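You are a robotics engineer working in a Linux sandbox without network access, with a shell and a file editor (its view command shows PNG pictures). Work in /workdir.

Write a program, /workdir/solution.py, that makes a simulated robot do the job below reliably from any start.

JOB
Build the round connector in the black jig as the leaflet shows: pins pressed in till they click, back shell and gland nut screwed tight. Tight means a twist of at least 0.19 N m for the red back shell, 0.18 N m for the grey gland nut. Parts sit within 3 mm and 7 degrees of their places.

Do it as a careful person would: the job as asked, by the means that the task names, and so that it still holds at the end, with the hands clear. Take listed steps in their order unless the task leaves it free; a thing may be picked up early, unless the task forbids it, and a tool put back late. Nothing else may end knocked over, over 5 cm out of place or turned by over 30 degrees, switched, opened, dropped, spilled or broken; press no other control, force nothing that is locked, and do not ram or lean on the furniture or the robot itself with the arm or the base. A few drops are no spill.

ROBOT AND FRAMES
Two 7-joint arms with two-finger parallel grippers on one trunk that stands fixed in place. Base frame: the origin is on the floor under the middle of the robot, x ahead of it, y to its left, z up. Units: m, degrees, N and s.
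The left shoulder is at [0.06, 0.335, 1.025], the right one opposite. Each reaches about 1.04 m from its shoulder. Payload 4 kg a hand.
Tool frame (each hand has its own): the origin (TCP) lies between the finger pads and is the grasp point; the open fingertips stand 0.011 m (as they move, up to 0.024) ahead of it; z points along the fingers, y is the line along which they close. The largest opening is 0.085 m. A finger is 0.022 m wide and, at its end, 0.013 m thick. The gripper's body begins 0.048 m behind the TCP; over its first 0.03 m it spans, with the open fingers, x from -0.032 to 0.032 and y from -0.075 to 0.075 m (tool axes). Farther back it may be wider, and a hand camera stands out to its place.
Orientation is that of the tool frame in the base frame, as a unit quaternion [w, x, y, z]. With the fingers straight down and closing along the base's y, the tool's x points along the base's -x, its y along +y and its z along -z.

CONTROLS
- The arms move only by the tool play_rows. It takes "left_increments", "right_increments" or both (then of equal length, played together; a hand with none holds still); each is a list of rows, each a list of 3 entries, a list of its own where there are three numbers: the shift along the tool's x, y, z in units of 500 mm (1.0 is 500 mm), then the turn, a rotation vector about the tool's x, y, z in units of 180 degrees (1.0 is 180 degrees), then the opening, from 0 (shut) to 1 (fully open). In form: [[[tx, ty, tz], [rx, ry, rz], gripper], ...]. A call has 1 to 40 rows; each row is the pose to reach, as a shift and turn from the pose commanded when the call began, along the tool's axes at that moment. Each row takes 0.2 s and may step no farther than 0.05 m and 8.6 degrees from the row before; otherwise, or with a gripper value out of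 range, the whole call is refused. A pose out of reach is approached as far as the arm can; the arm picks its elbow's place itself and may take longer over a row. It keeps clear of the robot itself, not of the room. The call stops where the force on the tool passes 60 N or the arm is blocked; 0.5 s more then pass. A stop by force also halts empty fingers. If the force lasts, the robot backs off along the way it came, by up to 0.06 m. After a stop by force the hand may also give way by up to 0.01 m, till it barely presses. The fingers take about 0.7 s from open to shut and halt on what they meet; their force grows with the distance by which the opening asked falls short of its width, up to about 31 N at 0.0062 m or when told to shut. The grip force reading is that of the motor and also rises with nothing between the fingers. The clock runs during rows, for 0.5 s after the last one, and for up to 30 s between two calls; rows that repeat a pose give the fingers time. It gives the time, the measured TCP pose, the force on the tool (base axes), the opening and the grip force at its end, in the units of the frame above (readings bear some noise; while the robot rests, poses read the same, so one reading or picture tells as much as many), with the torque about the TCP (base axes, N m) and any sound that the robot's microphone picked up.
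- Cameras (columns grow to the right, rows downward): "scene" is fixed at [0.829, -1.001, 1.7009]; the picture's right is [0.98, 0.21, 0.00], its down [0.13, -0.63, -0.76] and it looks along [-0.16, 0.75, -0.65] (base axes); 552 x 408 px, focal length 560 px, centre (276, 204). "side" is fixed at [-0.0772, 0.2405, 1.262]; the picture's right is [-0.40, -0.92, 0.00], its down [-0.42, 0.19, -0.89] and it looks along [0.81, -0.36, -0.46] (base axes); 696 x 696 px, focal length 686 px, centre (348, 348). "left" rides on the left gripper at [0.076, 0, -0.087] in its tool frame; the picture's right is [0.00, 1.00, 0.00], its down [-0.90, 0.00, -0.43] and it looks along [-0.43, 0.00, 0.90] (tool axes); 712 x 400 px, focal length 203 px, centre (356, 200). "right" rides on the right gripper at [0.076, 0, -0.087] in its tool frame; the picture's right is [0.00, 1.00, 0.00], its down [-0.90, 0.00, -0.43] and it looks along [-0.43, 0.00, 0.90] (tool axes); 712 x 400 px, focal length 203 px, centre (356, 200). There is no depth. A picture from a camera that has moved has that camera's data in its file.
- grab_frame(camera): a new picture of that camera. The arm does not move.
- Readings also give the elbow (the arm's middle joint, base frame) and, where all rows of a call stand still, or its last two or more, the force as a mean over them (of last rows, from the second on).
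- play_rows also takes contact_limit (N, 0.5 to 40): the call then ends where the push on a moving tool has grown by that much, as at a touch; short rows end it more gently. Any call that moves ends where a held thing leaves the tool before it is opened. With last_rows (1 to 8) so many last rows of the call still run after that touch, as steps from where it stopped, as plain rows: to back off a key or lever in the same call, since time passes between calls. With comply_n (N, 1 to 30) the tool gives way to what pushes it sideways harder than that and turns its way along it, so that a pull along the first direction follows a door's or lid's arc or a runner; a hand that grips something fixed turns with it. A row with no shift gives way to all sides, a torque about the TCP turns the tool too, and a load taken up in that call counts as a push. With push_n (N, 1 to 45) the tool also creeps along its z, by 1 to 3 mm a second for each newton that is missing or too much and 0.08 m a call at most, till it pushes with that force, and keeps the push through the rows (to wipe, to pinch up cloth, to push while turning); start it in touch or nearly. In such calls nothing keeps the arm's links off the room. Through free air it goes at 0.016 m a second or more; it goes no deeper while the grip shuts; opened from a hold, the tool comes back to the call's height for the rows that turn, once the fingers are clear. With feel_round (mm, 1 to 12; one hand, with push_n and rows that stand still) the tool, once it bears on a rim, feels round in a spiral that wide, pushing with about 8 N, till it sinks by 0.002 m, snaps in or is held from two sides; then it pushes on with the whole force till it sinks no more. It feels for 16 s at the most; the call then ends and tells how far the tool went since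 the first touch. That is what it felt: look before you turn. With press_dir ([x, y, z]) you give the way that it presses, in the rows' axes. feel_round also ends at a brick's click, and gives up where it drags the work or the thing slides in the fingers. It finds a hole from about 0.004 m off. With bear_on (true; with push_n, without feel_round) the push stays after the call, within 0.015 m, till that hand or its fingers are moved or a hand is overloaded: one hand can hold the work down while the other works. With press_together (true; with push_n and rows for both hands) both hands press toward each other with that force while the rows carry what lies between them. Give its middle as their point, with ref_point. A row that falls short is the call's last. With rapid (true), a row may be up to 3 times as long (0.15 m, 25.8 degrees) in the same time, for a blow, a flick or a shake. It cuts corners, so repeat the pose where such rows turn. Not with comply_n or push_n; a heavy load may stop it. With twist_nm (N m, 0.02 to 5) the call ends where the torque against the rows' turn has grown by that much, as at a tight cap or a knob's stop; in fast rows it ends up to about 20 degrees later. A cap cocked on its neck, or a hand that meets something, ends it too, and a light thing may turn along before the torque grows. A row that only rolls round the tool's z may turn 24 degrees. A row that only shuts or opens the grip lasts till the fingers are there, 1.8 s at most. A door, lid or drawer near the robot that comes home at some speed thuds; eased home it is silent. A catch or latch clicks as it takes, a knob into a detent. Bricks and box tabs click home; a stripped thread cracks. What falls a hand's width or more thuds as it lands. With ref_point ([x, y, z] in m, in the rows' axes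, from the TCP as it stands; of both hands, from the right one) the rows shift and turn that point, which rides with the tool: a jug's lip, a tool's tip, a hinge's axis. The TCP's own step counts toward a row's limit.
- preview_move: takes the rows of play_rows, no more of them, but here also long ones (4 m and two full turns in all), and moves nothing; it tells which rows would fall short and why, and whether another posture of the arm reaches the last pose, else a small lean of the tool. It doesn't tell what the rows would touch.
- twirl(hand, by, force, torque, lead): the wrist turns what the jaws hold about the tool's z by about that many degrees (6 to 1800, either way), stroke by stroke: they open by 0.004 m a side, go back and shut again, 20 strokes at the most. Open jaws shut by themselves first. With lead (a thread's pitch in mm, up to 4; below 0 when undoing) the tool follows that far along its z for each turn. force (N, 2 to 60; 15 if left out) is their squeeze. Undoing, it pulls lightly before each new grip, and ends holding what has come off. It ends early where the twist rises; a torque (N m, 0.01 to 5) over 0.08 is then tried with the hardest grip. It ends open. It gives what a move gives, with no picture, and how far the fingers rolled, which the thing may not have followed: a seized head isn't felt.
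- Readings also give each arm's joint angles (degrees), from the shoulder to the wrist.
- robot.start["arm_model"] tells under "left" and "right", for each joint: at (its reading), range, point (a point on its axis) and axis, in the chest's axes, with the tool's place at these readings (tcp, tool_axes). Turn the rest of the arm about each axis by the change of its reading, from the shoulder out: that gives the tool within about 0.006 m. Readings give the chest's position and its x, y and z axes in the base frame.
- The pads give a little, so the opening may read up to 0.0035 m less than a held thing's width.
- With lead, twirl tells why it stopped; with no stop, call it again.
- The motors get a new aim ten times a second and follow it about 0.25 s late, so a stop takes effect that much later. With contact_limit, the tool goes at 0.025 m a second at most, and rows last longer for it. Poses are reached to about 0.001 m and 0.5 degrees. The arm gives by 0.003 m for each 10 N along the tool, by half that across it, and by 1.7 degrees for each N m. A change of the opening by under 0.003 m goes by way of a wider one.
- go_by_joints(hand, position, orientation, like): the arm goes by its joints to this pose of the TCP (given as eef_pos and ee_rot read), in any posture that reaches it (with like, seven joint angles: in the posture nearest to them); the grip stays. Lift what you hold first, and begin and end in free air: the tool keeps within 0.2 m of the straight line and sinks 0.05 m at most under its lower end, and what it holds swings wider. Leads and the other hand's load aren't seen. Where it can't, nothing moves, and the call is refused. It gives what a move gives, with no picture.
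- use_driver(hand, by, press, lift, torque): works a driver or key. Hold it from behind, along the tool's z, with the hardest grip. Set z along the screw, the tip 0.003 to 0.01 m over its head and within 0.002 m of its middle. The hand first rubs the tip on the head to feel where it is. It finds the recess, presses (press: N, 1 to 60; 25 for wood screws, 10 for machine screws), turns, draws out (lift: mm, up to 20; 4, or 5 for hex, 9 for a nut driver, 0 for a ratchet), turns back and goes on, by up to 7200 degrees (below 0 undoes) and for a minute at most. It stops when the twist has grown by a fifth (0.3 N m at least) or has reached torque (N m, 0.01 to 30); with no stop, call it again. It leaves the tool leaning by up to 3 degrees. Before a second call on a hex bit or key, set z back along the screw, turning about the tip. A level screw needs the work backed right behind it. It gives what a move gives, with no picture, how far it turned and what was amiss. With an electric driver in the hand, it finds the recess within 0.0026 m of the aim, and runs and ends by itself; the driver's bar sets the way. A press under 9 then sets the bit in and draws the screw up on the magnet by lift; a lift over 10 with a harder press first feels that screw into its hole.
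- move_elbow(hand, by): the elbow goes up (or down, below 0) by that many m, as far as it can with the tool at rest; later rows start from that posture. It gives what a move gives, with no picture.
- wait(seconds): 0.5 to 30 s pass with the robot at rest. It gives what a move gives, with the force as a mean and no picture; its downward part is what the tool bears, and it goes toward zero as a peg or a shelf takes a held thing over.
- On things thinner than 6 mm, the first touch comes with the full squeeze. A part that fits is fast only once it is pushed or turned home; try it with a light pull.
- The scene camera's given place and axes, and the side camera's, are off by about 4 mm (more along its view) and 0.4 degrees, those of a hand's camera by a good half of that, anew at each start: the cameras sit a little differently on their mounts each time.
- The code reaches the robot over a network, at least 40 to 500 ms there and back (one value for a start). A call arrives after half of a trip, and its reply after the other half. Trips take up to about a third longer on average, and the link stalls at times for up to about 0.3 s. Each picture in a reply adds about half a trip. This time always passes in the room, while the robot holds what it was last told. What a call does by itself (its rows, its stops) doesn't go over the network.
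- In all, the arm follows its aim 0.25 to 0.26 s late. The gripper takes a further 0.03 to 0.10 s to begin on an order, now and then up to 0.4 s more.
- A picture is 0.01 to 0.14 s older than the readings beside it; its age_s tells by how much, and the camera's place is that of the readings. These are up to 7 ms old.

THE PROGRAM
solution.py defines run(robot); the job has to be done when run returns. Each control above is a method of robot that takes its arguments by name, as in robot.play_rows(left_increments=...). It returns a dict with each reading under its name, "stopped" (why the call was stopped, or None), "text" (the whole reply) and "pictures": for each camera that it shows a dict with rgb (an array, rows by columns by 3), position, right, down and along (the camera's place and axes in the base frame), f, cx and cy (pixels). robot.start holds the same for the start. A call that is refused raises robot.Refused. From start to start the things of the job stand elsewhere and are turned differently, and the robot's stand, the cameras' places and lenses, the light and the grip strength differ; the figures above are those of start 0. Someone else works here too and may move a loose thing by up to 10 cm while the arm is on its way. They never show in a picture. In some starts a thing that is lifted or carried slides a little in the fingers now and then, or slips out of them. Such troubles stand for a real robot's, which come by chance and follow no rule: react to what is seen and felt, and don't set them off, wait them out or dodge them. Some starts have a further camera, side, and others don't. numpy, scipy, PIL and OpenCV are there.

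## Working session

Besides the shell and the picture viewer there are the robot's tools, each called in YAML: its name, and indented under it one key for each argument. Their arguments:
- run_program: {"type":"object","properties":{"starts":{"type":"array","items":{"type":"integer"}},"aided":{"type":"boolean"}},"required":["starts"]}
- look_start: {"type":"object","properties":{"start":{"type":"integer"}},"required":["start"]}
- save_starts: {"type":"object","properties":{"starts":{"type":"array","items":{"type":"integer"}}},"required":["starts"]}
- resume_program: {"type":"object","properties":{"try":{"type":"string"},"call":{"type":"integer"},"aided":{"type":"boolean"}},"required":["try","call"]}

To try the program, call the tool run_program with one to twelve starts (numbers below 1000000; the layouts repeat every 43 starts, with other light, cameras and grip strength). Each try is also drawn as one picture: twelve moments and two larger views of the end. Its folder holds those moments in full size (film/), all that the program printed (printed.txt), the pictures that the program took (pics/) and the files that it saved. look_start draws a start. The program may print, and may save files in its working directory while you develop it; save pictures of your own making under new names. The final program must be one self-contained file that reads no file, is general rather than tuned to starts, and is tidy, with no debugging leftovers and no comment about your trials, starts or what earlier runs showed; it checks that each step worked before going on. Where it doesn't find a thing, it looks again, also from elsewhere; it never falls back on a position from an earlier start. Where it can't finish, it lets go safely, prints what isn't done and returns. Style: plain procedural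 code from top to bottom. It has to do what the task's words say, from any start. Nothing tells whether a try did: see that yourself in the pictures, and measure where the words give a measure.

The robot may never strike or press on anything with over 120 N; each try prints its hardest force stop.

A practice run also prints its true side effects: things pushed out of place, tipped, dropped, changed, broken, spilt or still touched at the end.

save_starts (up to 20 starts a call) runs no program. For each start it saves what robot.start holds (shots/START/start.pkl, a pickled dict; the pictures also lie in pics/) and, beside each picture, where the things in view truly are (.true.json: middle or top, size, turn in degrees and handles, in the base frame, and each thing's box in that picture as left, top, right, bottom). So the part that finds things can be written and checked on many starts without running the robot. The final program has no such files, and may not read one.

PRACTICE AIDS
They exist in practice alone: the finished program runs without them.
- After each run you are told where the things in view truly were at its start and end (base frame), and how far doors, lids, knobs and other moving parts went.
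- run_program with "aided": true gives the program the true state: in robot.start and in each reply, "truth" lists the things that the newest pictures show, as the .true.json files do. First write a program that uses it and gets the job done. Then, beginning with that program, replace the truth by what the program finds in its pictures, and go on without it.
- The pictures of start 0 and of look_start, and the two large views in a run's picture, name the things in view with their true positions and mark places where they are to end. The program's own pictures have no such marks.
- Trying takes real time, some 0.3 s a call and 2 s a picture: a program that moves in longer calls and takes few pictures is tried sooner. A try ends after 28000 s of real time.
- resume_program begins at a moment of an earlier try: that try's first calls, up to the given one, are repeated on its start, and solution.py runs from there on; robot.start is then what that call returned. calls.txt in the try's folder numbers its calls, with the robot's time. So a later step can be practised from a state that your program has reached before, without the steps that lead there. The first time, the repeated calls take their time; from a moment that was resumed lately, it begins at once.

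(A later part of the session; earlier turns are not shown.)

View /workdir/tmp/s1.png

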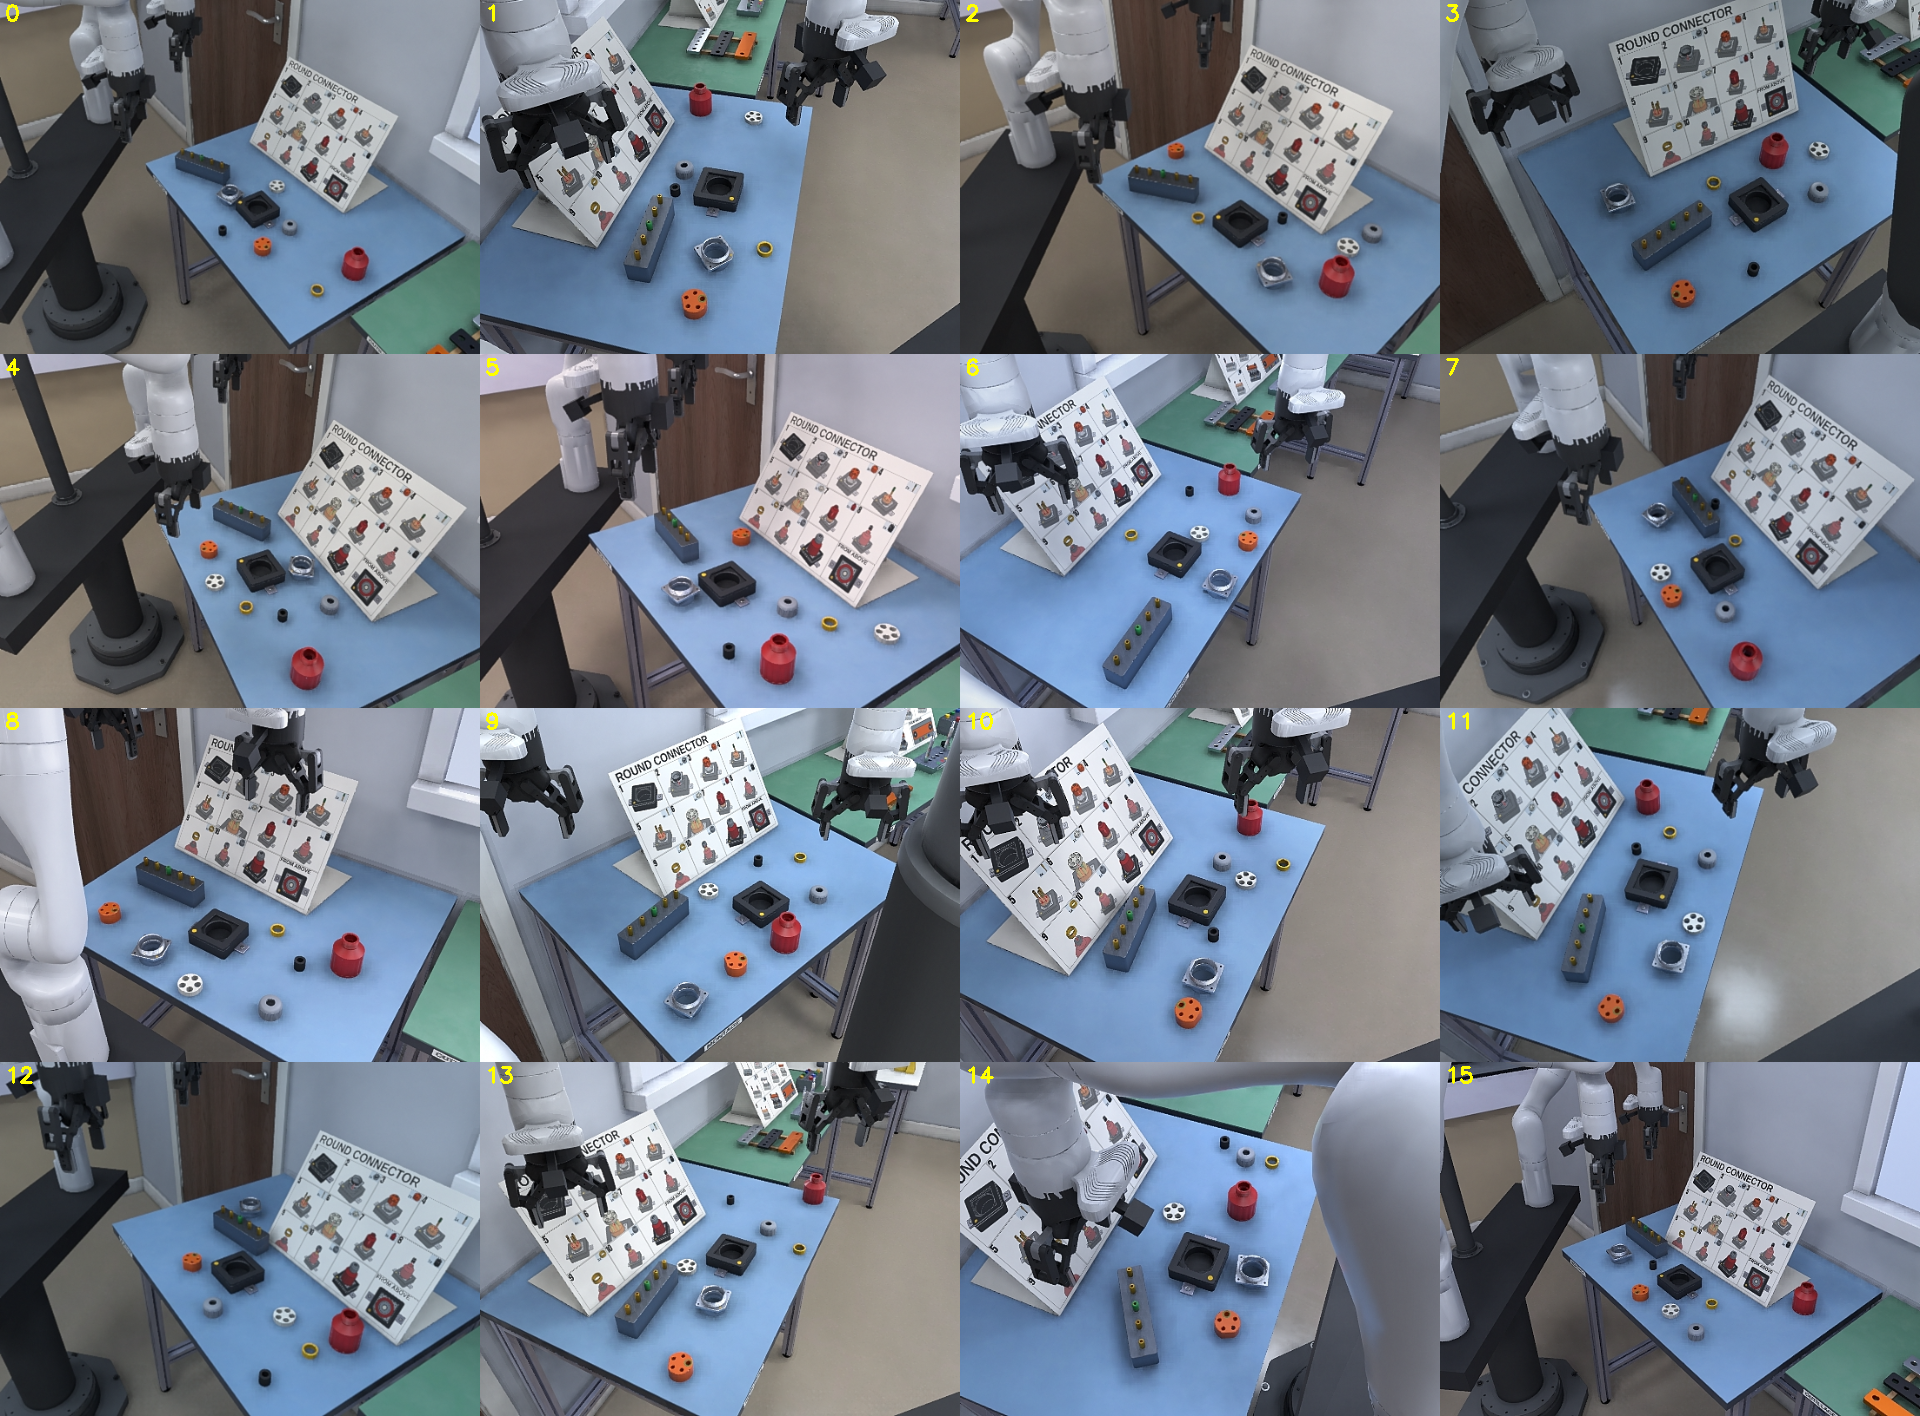

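View /workdir/tmp/s2.png

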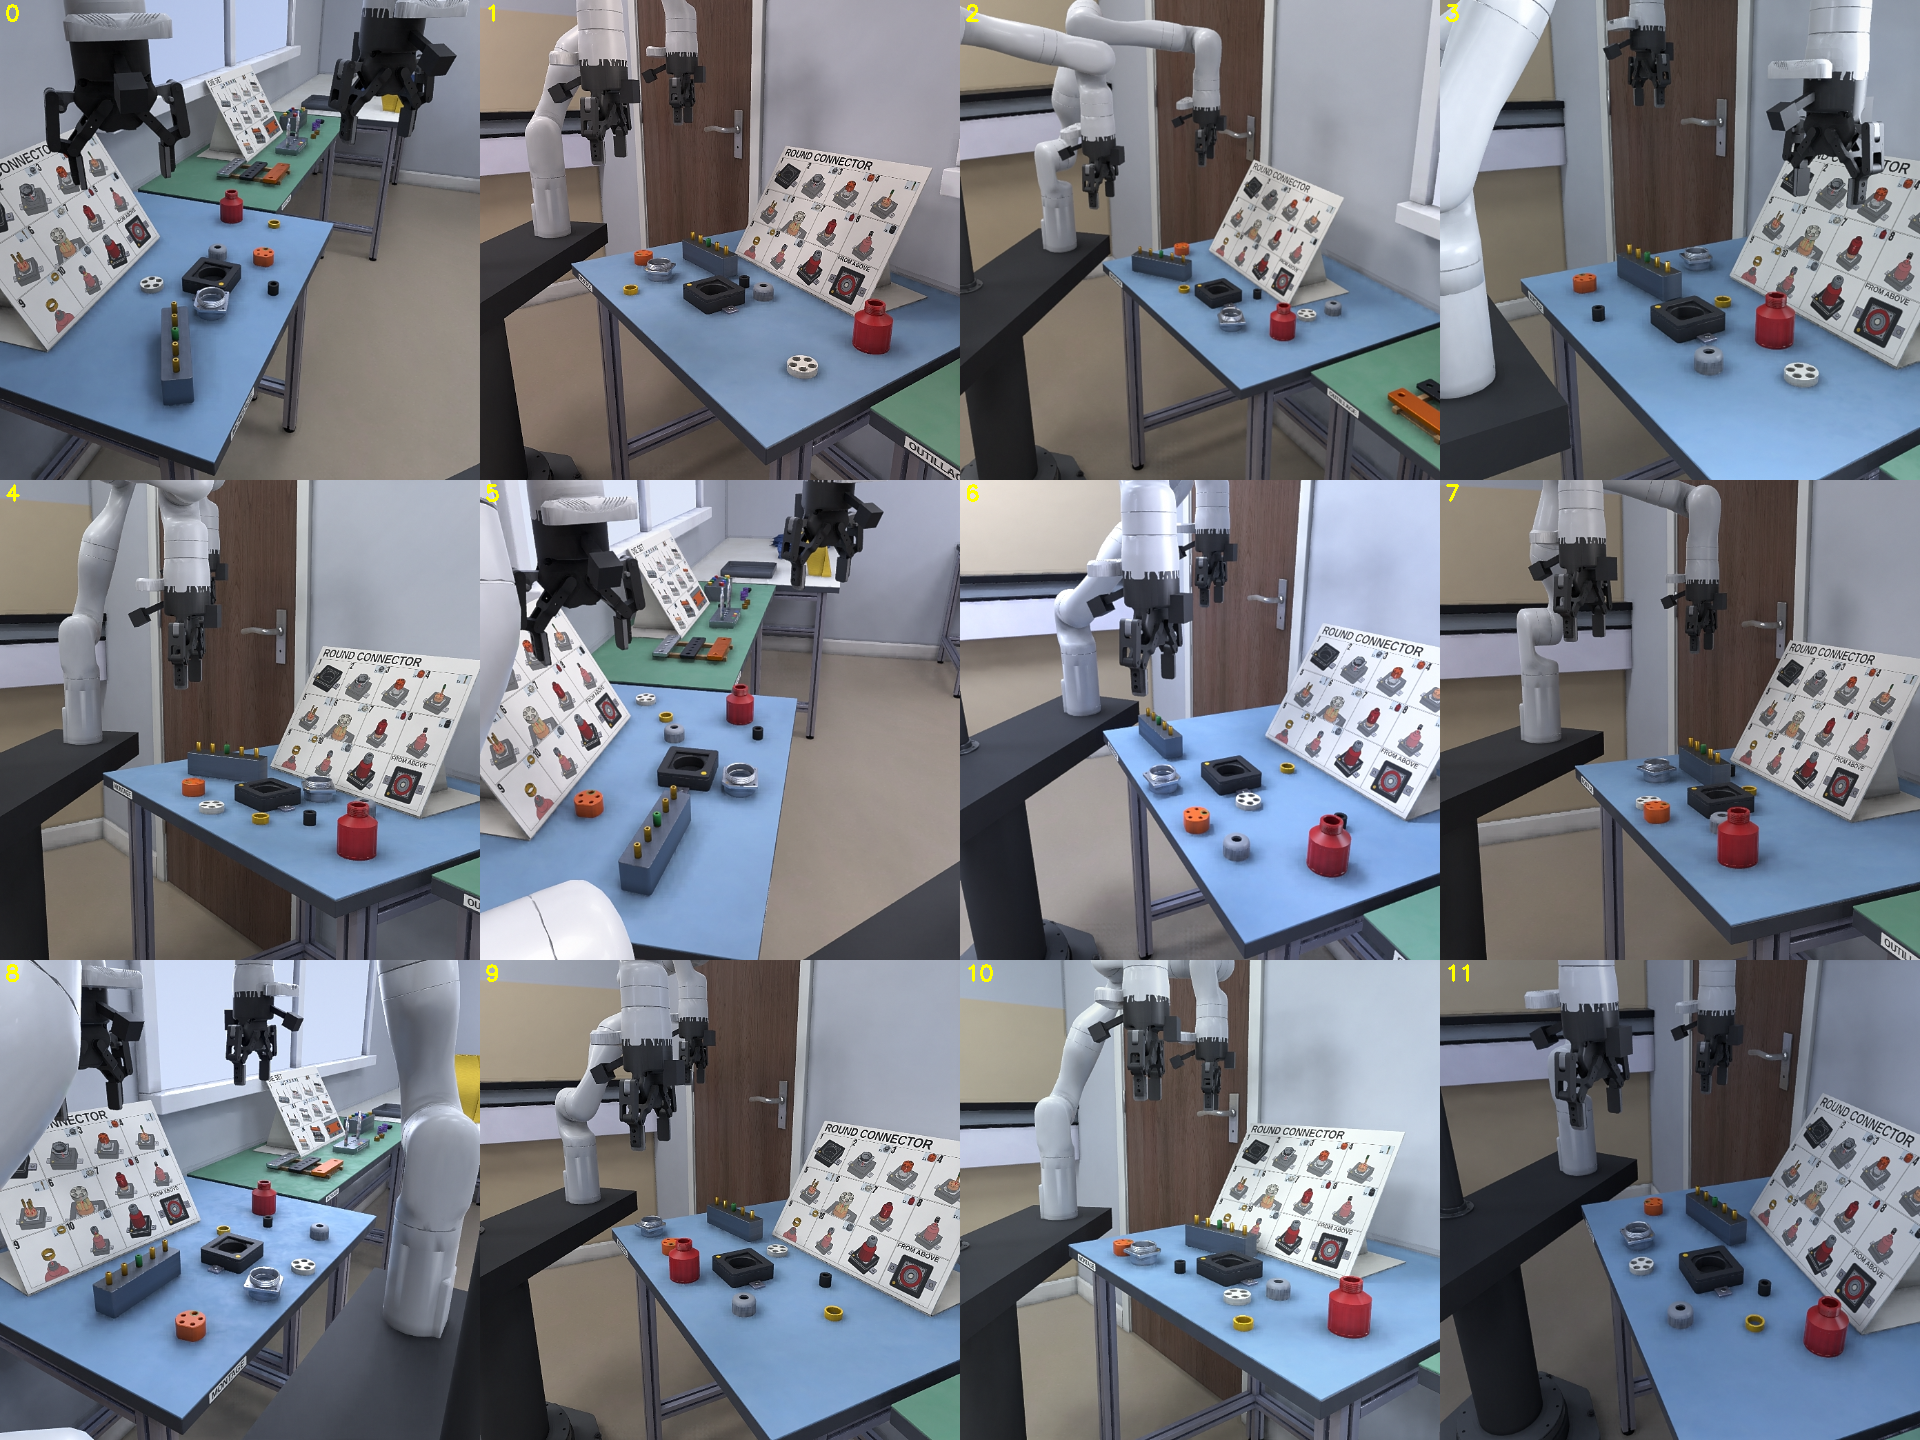

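```bash
cd /workdir; python3 - <<'E'
import json,pickle,glob
for i in [1,2,3,4,5,6,8]:
    T={}
    for f in glob.glob(f'shots/{i}/pics/*.true.json'):
        for t in json.load(open(f))['things']:
            T[t['name']]=t
    print(i,[ (k,v) for k,v in T.items() if 'leaf' in k])
names=set()
for i in range(40):
    d=pickle.load(open(f'shots/{i}/start.pkl','rb'))
    for f in glob.glob(f'shots/{i}/pics/*.true.json'):
        for t in json.load(open(f))['things']: names.add((t['name'],tuple(t.get('size',[]))))
    if i<12: print(i,d['left_eef_pos'],d['right_eef_pos'],[(c,p['rgb'].shape[:2],p['f']) for c,p in d['pictures'].items()])
for n in sorted(names): print(n)
E
```

```text
1 [('leaflet', {'name': 'leaflet', 'centre': [0.816, 0.157, 0.873], 'size': [0.42, 0.193, 0.265], 'yaw': -48.0, 'tilt': 0, 'foot_top_z': [0.74, 1.005], 'box': [256, 205, 412, 379]})]
2 [('leaflet', {'name': 'leaflet', 'centre': [0.717, 0.323, 0.873], 'size': [0.42, 0.193, 0.265], 'yaw': -48.0, 'tilt': 0, 'foot_top_z': [0.74, 1.005], 'box': [251, 146, 461, 367]})]
3 [('leaflet', {'name': 'leaflet', 'centre': [0.688, -0.418, 0.873], 'size': [0.42, 0.193, 0.265], 'yaw': -93.0, 'tilt': 0, 'foot_top_z': [0.74, 1.005], 'box': [0, 161, 270, 333]})]
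4 [('leaflet', {'name': 'leaflet', 'centre': [0.797, 0.065, 0.873], 'size': [0.42, 0.193, 0.265], 'yaw': -45.0, 'tilt': 0, 'foot_top_z': [0.74, 1.005], 'box': [248, 214, 393, 360]})]
5 [('leaflet', {'name': 'leaflet', 'centre': [0.763, 0.14, 0.873], 'size': [0.42, 0.193, 0.265], 'yaw': -46.0, 'tilt': 0, 'foot_top_z': [0.74, 1.005], 'box': [275, 199, 462, 372]})]
6 [('leaflet', {'name': 'leaflet', 'centre': [0.802, 0.256, 0.873], 'size': [0.42, 0.193, 0.265], 'yaw': -42.0, 'tilt': 0, 'foot_top_z': [0.74, 1.005], 'box': [264, 208, 457, 385]})]
8 [('leaflet', {'name': 'leaflet', 'centre': [0.693, -0.268, 0.873], 'size': [0.42, 0.193, 0.265], 'yaw': -97.0, 'tilt': 0, 'foot_top_z': [0.74, 1.005], 'box': [62, 198, 366, 381]})]
0 [0.4314, 0.1586, 1.0833] [0.4242, -0.1775, 1.0955] [('scene', (408, 552), 560.5), ('right', (400, 712), 203.3), ('left', (400, 712), 203.3), ('side', (696, 696), 685.9)]
1 [0.4738, 0.2666, 1.0726] [0.4465, -0.1092, 1.0349] [('scene', (408, 552), 512.2), ('right', (400, 712), 203.3), ('left', (400, 712), 203.3), ('side', (696, 696), 676.4)]
2 [0.5091, 0.3662, 1.0382] [0.3736, -0.044, 1.0381] [('scene', (408, 552), 508.7), ('right', (400, 712), 203.3), ('left', (400, 712), 203.3), ('side', (696, 696), 956.1)]
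3 [0.543, 0.0141, 1.0855] [0.4935, -0.553, 0.9877] [('scene', (408, 552), 560.5), ('right', (400, 712), 203.3), ('left', (400, 712), 203.3), ('side', (696, 696), 785.3)]
4 [0.4224, 0.1813, 1.0686] [0.4934, -0.2269, 0.9853] [('scene', (408, 552), 448.5), ('right', (400, 712), 203.3), ('left', (400, 712), 203.3), ('side', (696, 696), 956.1)]
5 [0.4344, 0.1505, 1.0631] [0.4791, -0.2565, 1.083] [('scene', (408, 552), 560.5), ('right', (400, 712), 203.3), ('left', (400, 712), 203.3), ('side', (696, 696), 788.4)]
6 [0.4469, 0.3098, 1.0628] [0.5247, -0.1414, 1.0015] [('scene', (408, 552), 497.3), ('right', (400, 712), 203.3), ('left', (400, 712), 203.3), ('side', (696, 696), 690.0)]
7 [0.4827, 0.3487, 0.9903] [0.4465, -0.109, 1.054] [('scene', (408, 552), 474.1), ('right', (400, 712), 203.3), ('left', (400, 712), 203.3), ('side', (696, 696), 956.1)]
8 [0.4539, -0.0743, 1.0726] [0.4312, -0.4552, 1.0773] [('scene', (408, 552), 560.5), ('right', (400, 712), 203.3), ('left', (400, 712), 203.3), ('side', (696, 696), 698.9)]
9 [0.4137, 0.353, 1.0949] [0.5281, -0.1281, 1.0255] [('scene', (408, 552), 560.5), ('right', (400, 712), 203.3), ('left', (400, 712), 203.3), ('side', (696, 696), 649.7)]
10 [0.4991, 0.215, 1.0493] [0.4403, -0.1325, 1.0742] [('scene', (408, 552), 540.7), ('right', (400, 712), 203.3), ('left', (400, 712), 203.3), ('side', (696, 696), 731.7)]
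11 [0.4619, 0.2865, 1.0208] [0.4432, -0.122, 1.0593] [('scene', (408, 552), 530.1), ('right', (400, 712), 203.3), ('left', (400, 712), 203.3), ('side', (696, 696), 727.3)]
('black rubber seal', (0.022, 0.022, 0.022))
('brass pin', (0.01, 0.01, 0.063))
('door lever', ())
('flanged shell', (0.06, 0.06, 0.038))
('green earth pin', (0.011, 0.011, 0.066))
('grey gland nut', (0.041, 0.041, 0.026))
('leaflet', (0.42, 0.193, 0.265))
('orange insert', (0.045, 0.042, 0.026))
('pin rack', (0.17, 0.044, 0.05))
('red back shell', (0.059, 0.059, 0.076))
('white pin spacer', (0.045, 0.045, 0.012))
('yellow clamp ring', (0.03, 0.03, 0.012))
```

look_start:
  start: 4

```text
time_s: 0.0
left_eef_pos: [0.4224, 0.1813, 1.0686]
left_ee_rot: [0.0, 0.0, 1.0, 0.0]
left_contact_force: [-0.2, 0.4, 0.4]
left_wrist_torque: [0.02, -0.01, -0.01]
left_width: 0.0854
left_grasp_force: 0.1
left_joint angles: [-7.7, 15.0, -39.0, 88.4, 9.5, 79.9, 148.0]
left_elbow: [0.1627, 0.3518, 1.4302]
right_eef_pos: [0.4934, -0.2269, 0.9853]
right_ee_rot: [0.0, 0.0, 1.0, 0.0]
right_contact_force: [0.6, 0.0, 0.9]
right_wrist_torque: [0.01, -0.03, -0.02]
right_width: 0.0853
right_grasp_force: 0.2
right_joint angles: [-18.0, 29.4, -48.3, 89.7, 22.7, 71.2, 145.9]
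right_elbow: [0.2469, -0.398, 1.3935]
chest position: [0.0001, 0.0, 1.0248]
chest axes: [[1.0, 0.0, 0.0], [0.0, 1.0, 0.0], [0.0, 0.0, 1.0]]
pictures: runs/003_start4/pics/000_scene.png, runs/003_start4/pics/000_right.png, runs/003_start4/pics/000_left.png, runs/003_start4/pics/000_side.png
```

```bash
cd /workdir; cat > lib0.py <<'E'
import numpy as np, cv2, pickle, time
from scipy.spatial.transform import Rotation as Rot
S={}
def pose(hand):
    r=S['last']; w,x,y,z=r[hand+'_ee_rot']
    return np.array(r[hand+'_eef_pos'],float), Rot.from_quat([x,y,z,w]).as_matrix()
def call(name,**kw):
    r=getattr(S['robot'],name)(**kw)
    if 'left_eef_pos' in r: S['last']=r
    if r.get('stopped'): print('STOP',name,r['stopped'])
    return r
def down(yaw):
    return Rot.from_euler('z',yaw,degrees=True).as_matrix()@np.diag([-1.,1,-1])
def move(hand,p,R=None,g=None,step=0.045,ang=8.0,**kw):
    for it in range(4):
        p0,R0=pose(hand)
        if R is None: R=R0
        if g is None: g=S['g'][hand]
        S['g'][hand]=g
        d=R0.T@(np.array(p)-p0); rv=Rot.from_matrix(R0.T@R).as_rotvec(degrees=True)
        n=int(max(1,np.ceil(np.linalg.norm(d)/step),np.ceil(np.linalg.norm(rv)/ang)))
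        rows=[[list(d*k/n/0.5),list(rv*k/n/180),g] for k in range(1,min(n,40)+1)]
        r=call('play_rows',**{hand+'_increments':rows},**kw)
        if n<=40 or r['stopped']: break
    return r
def snap(cam,name):
    r=call('grab_frame',camera=cam)
    P=r['pictures'][cam]
    pickle.dump({'pic':P,'r':{k:v for k,v in S['last'].items() if k!='pictures'},'truth':r.get('truth')},open(name+'.pkl','wb'))
    cv2.imwrite(name+'.png',P['rgb'][:,:,::-1])
    return P
CAM=np.array([0.076,0,-0.087]); 
CR=np.array([[0,1,0],[-0.902,0,-0.4317],[-0.4317,0,0.902]]).T
def campose(pos,along,downv):
    along=np.array(along,float); along/=np.linalg.norm(along)
    dn=np.array(downv,float); dn-=along*(dn@along); dn/=np.linalg.norm(dn)
    C=np.array([np.cross(dn,along),dn,along]).T
    R=C@CR.T
    u,s,v=np.linalg.svd(R); R=u@v
    return np.array(pos)-R@CAM,R
def init(robot):
    S['robot']=robot; S['last']=robot.start; S['g']={'left':1.0,'right':1.0}
E
cat > exp1.py <<'E'
def run(robot):
    init(robot)
    t=time.time()
    c=np.array([0.797,0.065,0.873]); u=np.array([0.707,-0.707,0]); back=np.array([0.707,0.707,0]); Z=np.array([0,0,1.])
    r=move('left',[0.3,0.4,1.1])
    print(r['text']); print(r.keys(), r['pictures'].keys(), r.get('truth'))
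    foot=c-back*0.0965; foot[2]=0.74
    up=back*np.cos(np.radians(62))+Z*np.sin(np.radians(62))
    nrm=np.cross(u,up); print(nrm)
    # look with the camera square to the board; the fingers are above the view
    k=0
    for h,s,d in [(0.15,0,0.24),(0.24,0.11,0.15),(0.24,0,0.15),(0.24,-0.11,0.15),(0.15,-0.11,0.15),(0.15,0,0.15),(0.15,0.11,0.15),(0.07,0.11,0.16),(0.07,0,0.16),(0.07,-0.11,0.16)]:
        q=foot+up*(h+0.02)+u*s
        al=-nrm*np.cos(0.2)-up*np.sin(0.2)
        p,R=campose(q-al*d,al,up)
        print(p,R[:,2])
        r=move('right',p,R)
        print(r['right_eef_pos'],r['right_joint angles'])
        snap('right',f'leaf{k}'); k+=1
    print(S['last']['text'])
E
cat lib0.py exp1.py > solution.py
```

```text
(no output)
```

run_program:
  starts: [4]
  aided: true

```text
start 4: the program ran to its end; ended at 27 s after 21 calls; force stops 0; side effects: none; picture: runs/004_start4/film.png
truly, at the start (base frame, m): flanged shell middle [0.7, -0.061, 0.759], turned 9.0 degrees; orange insert middle [0.459, -0.075, 0.753], turned 151.0 degrees; white pin spacer middle [0.517, -0.167, 0.746], turned 125.0 degrees; black rubber seal middle [0.695, -0.208, 0.751], turned -112.0 degrees; yellow clamp ring middle [0.612, -0.212, 0.746], turned 95.0 degrees; green earth pin middle [0.5, 0.056, 0.777], turned -15.0 degrees; brass pin middle [0.434, 0.073, 0.778], turned -15.0 degrees; brass pin middle [0.467, 0.064, 0.778], turned -15.0 degrees; brass pin middle [0.533, 0.047, 0.778], turned -15.0 degrees; brass pin middle [0.566, 0.038, 0.778], turned -15.0 degrees; red back shell middle [0.774, -0.322, 0.778], turned 61.0 degrees; grey gland nut middle [0.786, -0.143, 0.753], turned -115.0 degrees; pin rack middle [0.5, 0.056, 0.765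], turned -15.0 degrees; leaflet middle [0.797, 0.065, 0.873], turned -45.0 degrees
truly, at the end (base frame, m): flanged shell middle [0.7, -0.061, 0.759], turned 9.0 degrees; orange insert middle [0.459, -0.075, 0.753], turned 151.0 degrees; white pin spacer middle [0.517, -0.167, 0.746], turned 125.0 degrees; black rubber seal middle [0.695, -0.208, 0.751], turned -112.0 degrees; yellow clamp ring middle [0.612, -0.212, 0.746], turned 95.0 degrees; green earth pin middle [0.5, 0.056, 0.777], turned -15.0 degrees; brass pin middle [0.434, 0.073, 0.778], turned -15.0 degrees; brass pin middle [0.467, 0.064, 0.778], turned -15.0 degrees; brass pin middle [0.533, 0.047, 0.778], turned -15.0 degrees; brass pin middle [0.566, 0.038, 0.778], turned -15.0 degrees; red back shell middle [0.774, -0.322, 0.778], turned 61.0 degrees; grey gland nut middle [0.786, -0.143, 0.753], turned -115.0 degrees; leaflet middle [0.797, 0.065, 0.873], turned -45.0 degrees; pin rack middle [0.5, 0.056, 0.765], turned -15.0 degrees; door lever middle [0.538, 0.625, 1.021], turned to -0.0 degrees (shut 0.0, open 40.0); door middle [0.334, 0.829, 0.999], turned to 0.0 degrees (shut 0.0, open 100.0)
truly, parts that move: door lever turns from 0 (shut) to 40 (open) degrees: -0 at the start, -0 to -0 on the way, -0 at the end; door turns from 0 (shut) to 100 (open) degrees: 0 at the start, 0 to 0 on the way, 0 at the end
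moves': 'turns', 'axis': [0.0, 0.0, -1.0], 'pivot': [0.04, 1.089, 1.0], 'now': 0.0, 'shut_open': [0.0, 100.0]}, {'name': 'leaflet', 'centre': [0.797, 0.065, 0.873], 'size': [0.42, 0.193, 0.265], 'yaw': -45.0, 'tilt': 0, 'foot_top_z': [0.74, 1.005]}]
[-0.62424395 -0.62424395  0.46932978]
[ 0.72887881 -0.00312119  0.99580351] [ 0.29846512  0.29846512 -0.90655234]
[0.73, -0.0045, 0.9968] [1.5, 65.8, -84.7, 46.8, 70.7, 77.7, 175.3]
[ 0.8856486  -0.0018914   1.01808378] [ 0.29846512  0.29846512 -0.90655234]
[0.7388, -0.0046, 0.9976] [3.8, 74.0, -107.4, 44.0, 93.1, 88.5, 175.2]
[0.8078786  0.0758786  1.01808378] [ 0.29846512  0.29846512 -0.90655234]
[0.7393, -0.0035, 0.9983] [4.1, 73.9, -107.3, 43.4, 93.1, 88.5, 175.5]
[0.7301086  0.1536486  1.01808378] [ 0.29846512  0.29846512 -0.90655234]
[0.7368, 0.0348, 1.0021] [9.4, 72.0, -102.3, 37.5, 90.0, 86.6, 175.8]
[0.70023613 0.12377613 0.93861849] [ 0.29846512  0.29846512 -0.90655234]
[0.704, 0.121, 0.9367] [16.0, 76.6, -98.0, 41.5, 92.9, 81.0, 166.0]
[0.77800613 0.04600613 0.93861849] [ 0.29846512  0.29846512 -0.90655234]
[0.7487, 0.0761, 0.9383] [13.9, 76.6, -97.9, 33.8, 90.3, 80.5, 176.0]
[ 0.85577613 -0.03176387  0.93861849] [ 0.29846512  0.29846512 -0.90655234]
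[0.7511, 0.0729, 0.9389] [13.1, 76.5, -97.6, 35.2, 90.6, 79.9, 174.9]
[ 0.82376422 -0.06377578  0.87433658] [ 0.29846512  0.29846512 -0.90655234]
[0.7544, 0.0637, 0.9341] [11.8, 76.9, -97.5, 36.3, 90.3, 79.5, 175.1]
[0.74599422 0.01399422 0.87433658] [ 0.29846512  0.29846512 -0.90655234]
[0.7475, 0.0163, 0.8749] [2.2, 82.2, -98.2, 51.6, 93.1, 76.4, 170.4]
[0.66822422 0.09176422 0.87433658] [ 0.29846512  0.29846512 -0.90655234]
[0.667, 0.0926, 0.8694] [7.2, 80.8, -94.9, 62.4, 94.7, 76.4, 154.1]
time_s: 26.3
left_eef_pos: [0.3028, 0.3997, 1.1011]
left_ee_rot: [0.0, 0.0, 1.0, 0.0]
left_contact_force: [0.4, -0.2, 0.4]
left_wrist_torque: [-0.01, 0.02, 0.0]
left_width: 0.0854
left_grasp_force: 0.0
left_joint angles: [-87.9, 38.0, -122.4, 102.6, 31.7, 98.7, 144.4]
left_elbow: [0.052, 0.585, 1.3584]
right_eef_pos: [0.667, 0.0926, 0.8694]
right_ee_rot: [0.196, -0.375, 0.903, 0.081]
right_contact_force: [0.2, -0.4, 0.0]
right_wrist_torque: [0.0, -0.01, 0.0]
right_width: 0.0853
right_grasp_force: 0.1
right_joint angles: [7.2, 80.8, -94.9, 62.4, 94.7, 76.4, 154.1]
right_elbow: [0.4708, -0.2911, 1.0978]
right joints allow a turn about the tool's z of: [330.0, -20.0]
chest position: [0.0001, 0.0, 1.0248]
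chest axes: [[1.0, 0.0, 0.0], [0.0, 1.0, 0.0], [0.0, 0.0, 1.0]]
```

```bash
cd /workdir; ls runs/004_start4 runs/004_start4/pics; head -c 2500 runs/004_start4/printed.txt; cat runs/004_start4/calls.txt
```

```text
runs/004_start4:
calls.txt
film
film.png
leaf0.pkl
leaf0.png
leaf1.pkl
leaf1.png
leaf2.pkl
leaf2.png
leaf3.pkl
leaf3.png
leaf4.pkl
leaf4.png
leaf5.pkl
leaf5.png
leaf6.pkl
leaf6.png
leaf7.pkl
leaf7.png
leaf8.pkl
leaf8.png
leaf9.pkl
leaf9.png
pics
printed.txt
solution.py

runs/004_start4/pics:
000_left.json
000_left.png
000_right.json
000_right.png
000_scene.json
000_scene.png
000_side.json
000_side.png
004_right.json
004_right.png
006_right.json
006_right.png
008_right.json
008_right.png
011_right.json
011_right.png
013_right.json
013_right.png
016_right.json
016_right.png
018_right.json
018_right.png
020_right.json
020_right.png
023_right.json
023_right.png
025_right.json
025_right.png
time_s: 3.7
left_eef_pos: [0.3026, 0.3999, 1.1012]
left_ee_rot: [0.003, 0.0, 1.0, -0.002]
left_contact_force: [0.6, -0.1, 0.0]
left_wrist_torque: [-0.02, 0.03, -0.01]
left_width: 0.0854
left_grasp_force: 0.1
left_joint angles: [-88.4, 38.2, -122.9, 102.7, 31.7, 98.5, 144.5]
left_elbow: [0.0499, 0.5841, 1.3596]
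right_eef_pos: [0.4935, -0.227, 0.9853]
right_ee_rot: [0.0, 0.0, 1.0, 0.0]
right_contact_force: [-1.1, 1.0, -0.1]
right_wrist_torque: [-0.01, -0.01, 0.02]
right_width: 0.0853
right_grasp_force: 0.0
right_joint angles: [-18.0, 29.4, -48.3, 89.7, 22.7, 71.2, 145.9]
right_elbow: [0.2469, -0.398, 1.3935]
left joints allow a turn about the tool's z of: [60.0, -360.0]
chest position: [0.0001, 0.0, 1.0248]
chest axes: [[1.0, 0.0001, 0.0], [-0.0001, 1.0, 0.0], [0.0, 0.0, 1.0]]
dict_keys(['stopped', 'text', 'time_s', 'left_eef_pos', 'left_ee_rot', 'left_contact_force', 'left_wrist_torque', 'left_width', 'left_grasp_force', 'left_joint angles', 'left_elbow', 'right_eef_pos', 'right_ee_rot', 'right_contact_force', 'right_wrist_torque', 'right_width', 'right_grasp_force', 'right_joint angles', 'right_elbow', "left joints allow a turn about the tool's z of", 'chest position', 'chest axes', 'truth', 'pictures']) dict_keys([]) [{'name': 'flanged shell', 'centre': [0.7, -0.061, 0.759], 'size': [0.06, 0.06, 0.038], 'yaw': 9.0, 'tilt': 0, 'foot_top_z': [0.74, 0.778]}, {'name': 'orange insert', 'centre': [0.459, -0.075, 0.753], 'size': [0.045, 0.042, 0.026], 'yaw': 151.0, 'tilt': 0, 'foot_top_z': [0.74, 0.766]}, {'name': 'white pin spacer', 'centre': [0.517, -0.167, 0.746], 'size': [0.045, 0.045, 0.012], 'yaw': 125.0, 'tilt': 0, 'foot_top_z': [0.74, 0.752]}, {'name': 'black rubber seal', 'centre': [0.695, -0.208, 0.751], 'size': [0.022, 0.022, 0.022], 'yaw': -112.0, 'tilt': 0, 'foot_top_z': [0.74, 0.762]}, {'name': 'yellow clamp ring', 'centre': [0.612, -0.212, 0.746], 'size': [0.03, 0.03, 0.012], 'yaw': 95.0, 'tilt': 0, 'foot_top_z': [0.74, 0.752]}, {'name': 'green earth pin', 'centre': [0.5, 0.056, 0.777], 'size': [0.011, 0.011, 0.066], 'yaw': -15.0, 'tilt': 0, 'foot_top_z': [0.744, 0.81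]}, {'name': 'brass pin', 'centre': [0.434, 0.073, 0.778], 'size': [0.01, 0.01, 0.063], 'yaw': -15.0, 'tilt': 0, 'foot_top_z': [0.747, 0.81]}, {'name': 'brass pin', 'centre': [0.467, 0.064, 0.778], 'size': [0.01, 0.01, 0.063], 'yaw': -15.0, 'tilt': 0, 'foot_top_z': [0.747, 0.81]}, {'name': 'brass pin', 'centre': [0.533, 0.047, 0.778], 'size': [0.01, 0.01, 0.063], 'yaw': -15.0, 'tilt':1 3.7 s play_rows
2 6.8 s play_rows
3 7.2 s grab_frame
4 10.0 s play_rows
5 10.4 s grab_frame
6 11.7 s play_rows
7 12.1 s grab_frame
8 13.8 s play_rows
9 14.2 s grab_frame
10 15.9 s play_rows
11 16.3 s grab_frame
12 17.8 s play_rows
13 18.2 s grab_frame
14 19.5 s play_rows
15 19.9 s grab_frame
16 21.4 s play_rows
17 21.7 s grab_frame
18 23.4 s play_rows
19 23.8 s grab_frame
20 26.3 s play_rows
21 26.6 s grab_frame
```

```bash
cd /workdir; cat > rect.py <<'E'
import pickle,numpy as np,cv2
c=np.array([0.797,0.065,0.873]); u=np.array([0.707,-0.707,0]); back=np.array([0.707,0.707,0]); Z=np.array([0,0,1.])
foot=c-back*0.0965; foot[2]=0.74
up=back*np.cos(np.radians(62))+Z*np.sin(np.radians(62))
ims=[]
for k in [0,4,8,9]:
    im=cv2.imread(f'runs/004_start4/leaf{k}.png'); ims.append(cv2.resize(im[:,100:612],None,fx=2,fy=2,interpolation=cv2.INTER_CUBIC))
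cv2.imwrite('tmp/a.png',np.vstack([np.hstack(ims[:2]),np.hstack(ims[2:])]))
E
python3 rect.py
```

```text
(no output)
```

View /workdir/tmp/a.png

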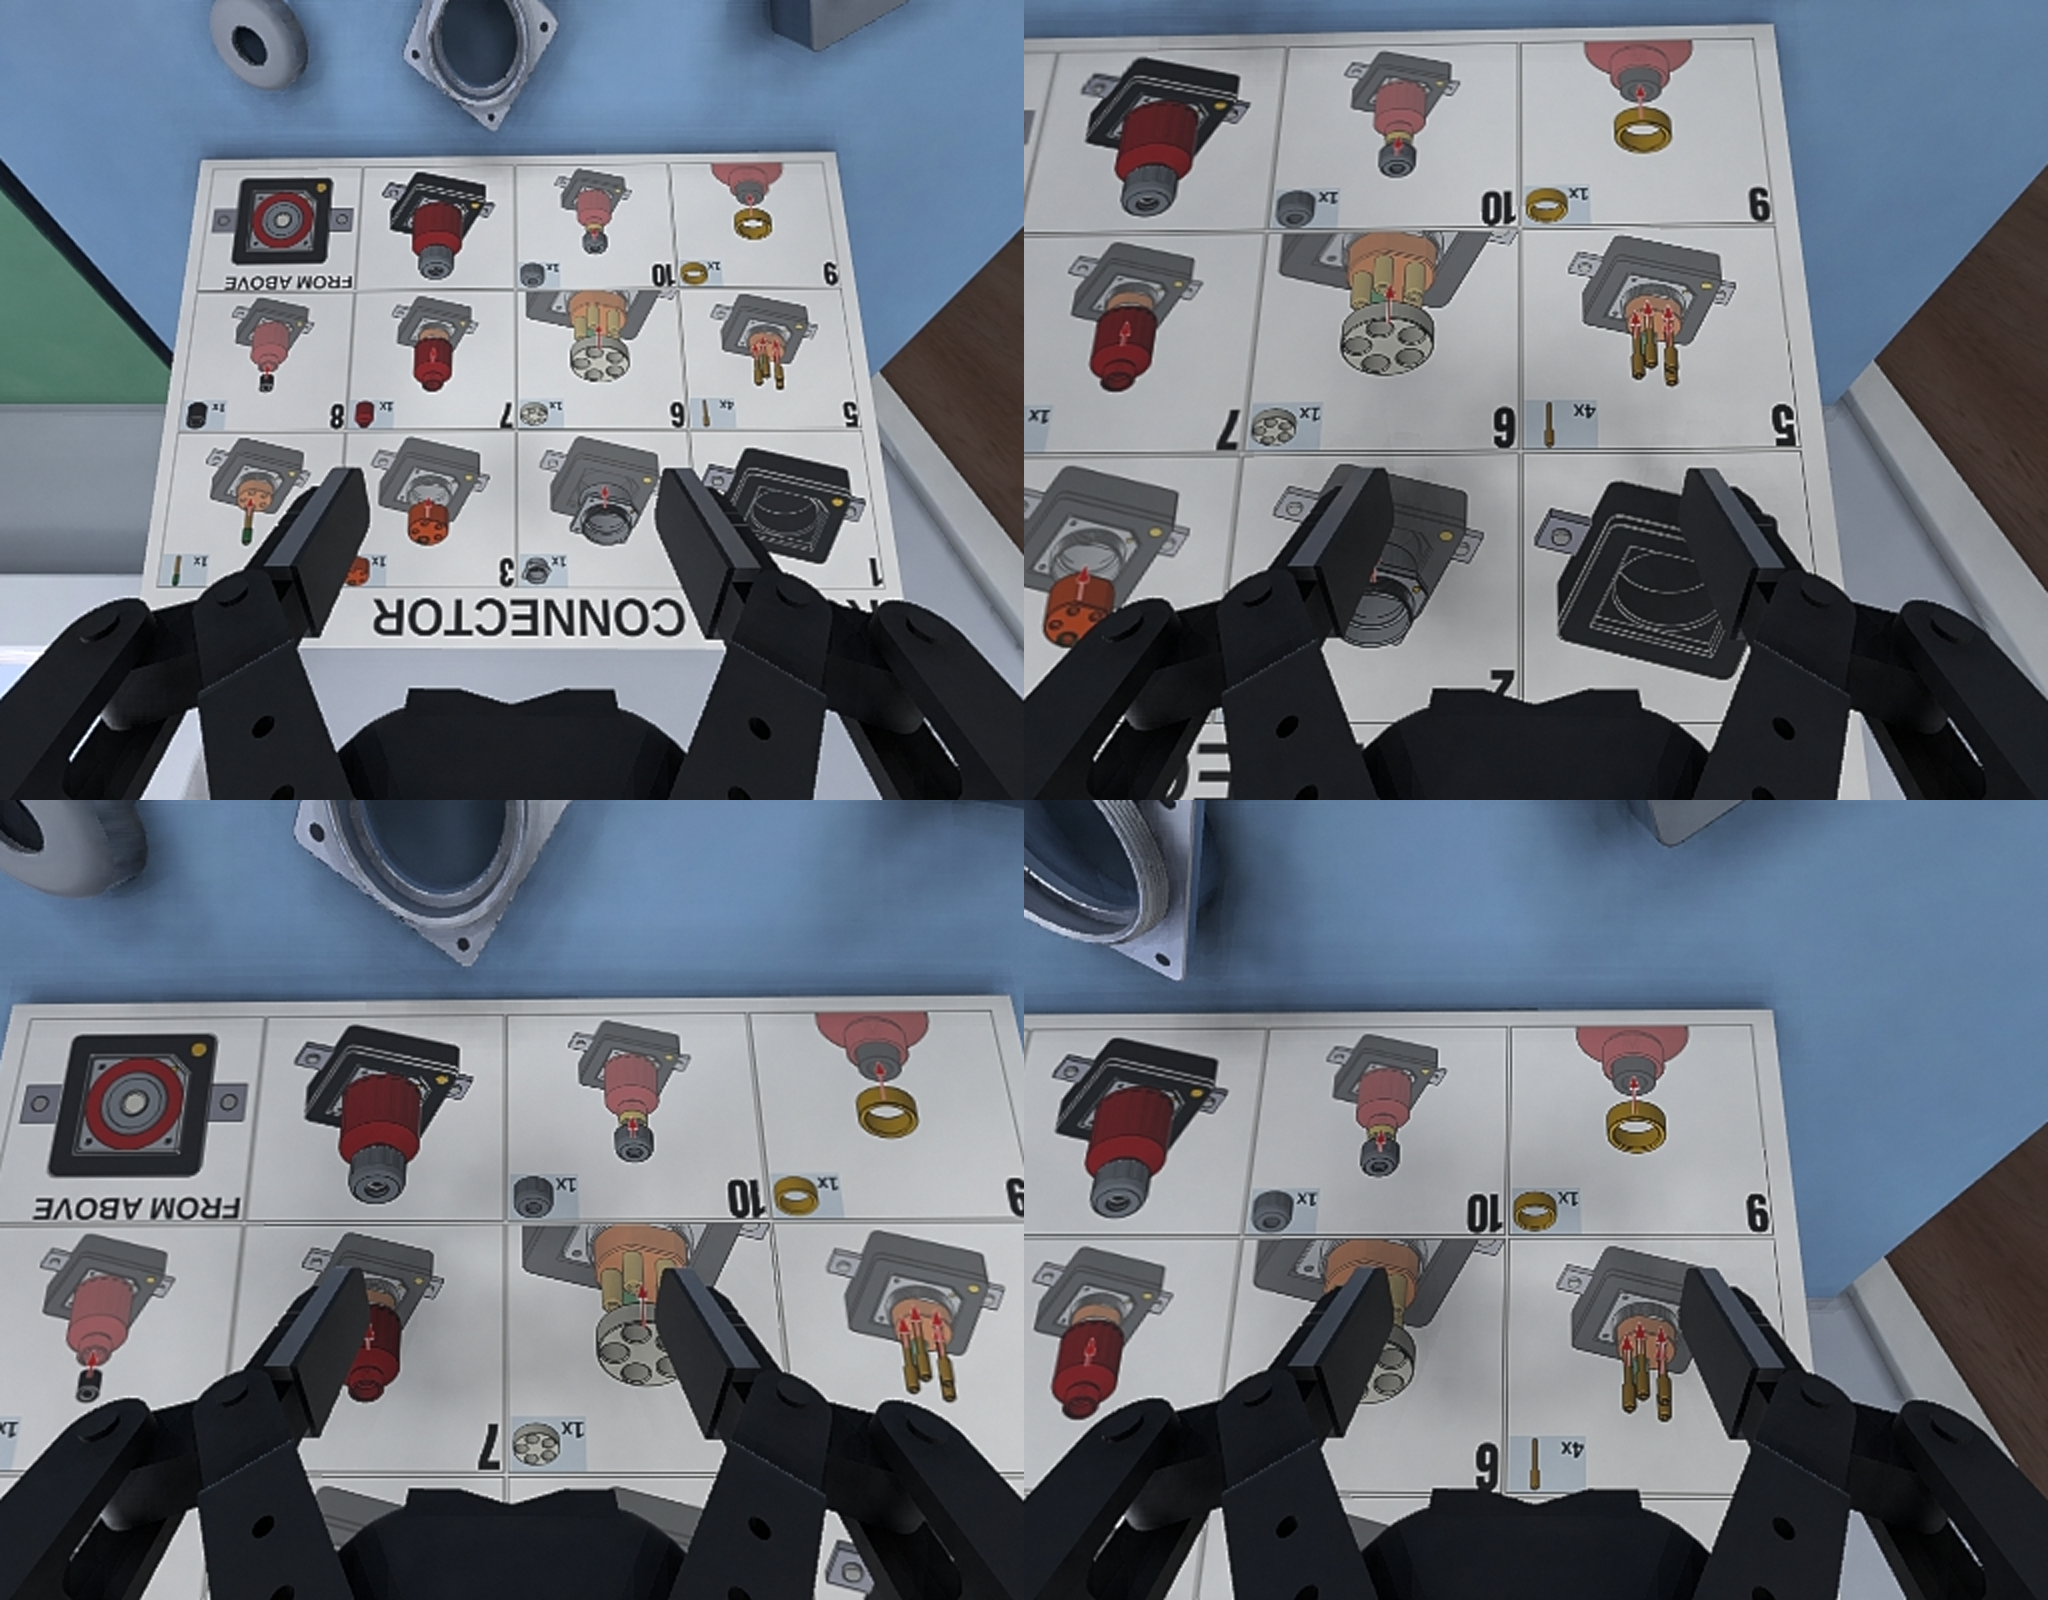

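```bash
cd /workdir; cat > exp1.py <<'E'
def run(robot):
    init(robot)
    T={t['name']:t for t in robot.start['truth']}
    c=np.array([0.797,0.065,0.873]); u=np.array([0.707,-0.707,0]); back=np.array([0.707,0.707,0]); Z=np.array([0,0,1.])
    foot=c-back*0.0965; foot[2]=0.74
    up=back*np.cos(np.radians(62))+Z*np.sin(np.radians(62))
    nrm=np.cross(u,up)
    move('right',[0.35,-0.4,1.1])
    k=0
    for h,s,d in [(0.22,-0.15,0.14),(0.22,-0.05,0.14),(0.22,0.05,0.14),(0.22,0.15,0.14)]:
        q=foot+up*(h+0.04)+u*s
        al=-nrm*np.cos(0.1)-up*np.sin(0.1)
        p,R=campose(q-al*d,al,up)
        r=move('left',p,R)
        print(p,r['left_eef_pos'],r['left_joint angles'])
        snap('left',f'leaf{k}'); k+=1
    move('left',[0.6,0.0,1.05],down(0))
    move('left',[0.3,0.4,1.1],down(0))
    T['jig']={'centre':[0.595,-0.07,0.75],'foot_top_z':[0.74,0.77]}
    for n in ['jig','flanged shell','orange insert','white pin spacer','black rubber seal','yellow clamp ring','grey gland nut','red back shell','green earth pin']:
        c=np.array(T[n]['centre']); top=T[n]['foot_top_z'][1]
        for yaw in ([0,-90] if n not in('flanged shell','grey gland nut') else [-120,-150]):
            R=down(yaw)
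            for j,off in enumerate([0.07,0.0]):
                p=c-R[:,0]*off; p[2]=max(top+0.018,0.80 if j==0 else 0)
                if n=='green earth pin': p[2]=0.83
                if n=='flanged shell' and j==0: continue
                if n=='grey gland nut' and j==0: p[2]=0.84
                cur,_=pose('right')
                move('right',[cur[0],cur[1],max(cur[2],0.87)])
                move('right',[p[0],p[1],0.87],R)
                r=move('right',p,R)
                print(n,p,r['right_eef_pos'],r['right_joint angles'])
                snap('right',f"{n.split()[0]}_{n.split()[-1]}_{yaw}_{j}")
E
cat lib0.py exp1.py > solution.py; python3 - <<'E'
import pickle,numpy as np,cv2
d=pickle.load(open('/workdir/shots/4/start.pkl','rb'))
P=d['pictures']['scene']
u,v=260*552/480,(570-354)*552/480
r=P['along']+P['right']*(u-P['cx'])/P['f']+P['down']*(v-P['cy'])/P['f']
print(P['position']+r*(0.76-P['position'][2])/r[2])
E
```

```text
[ 0.61701094 -0.10399711  0.76      ]
```

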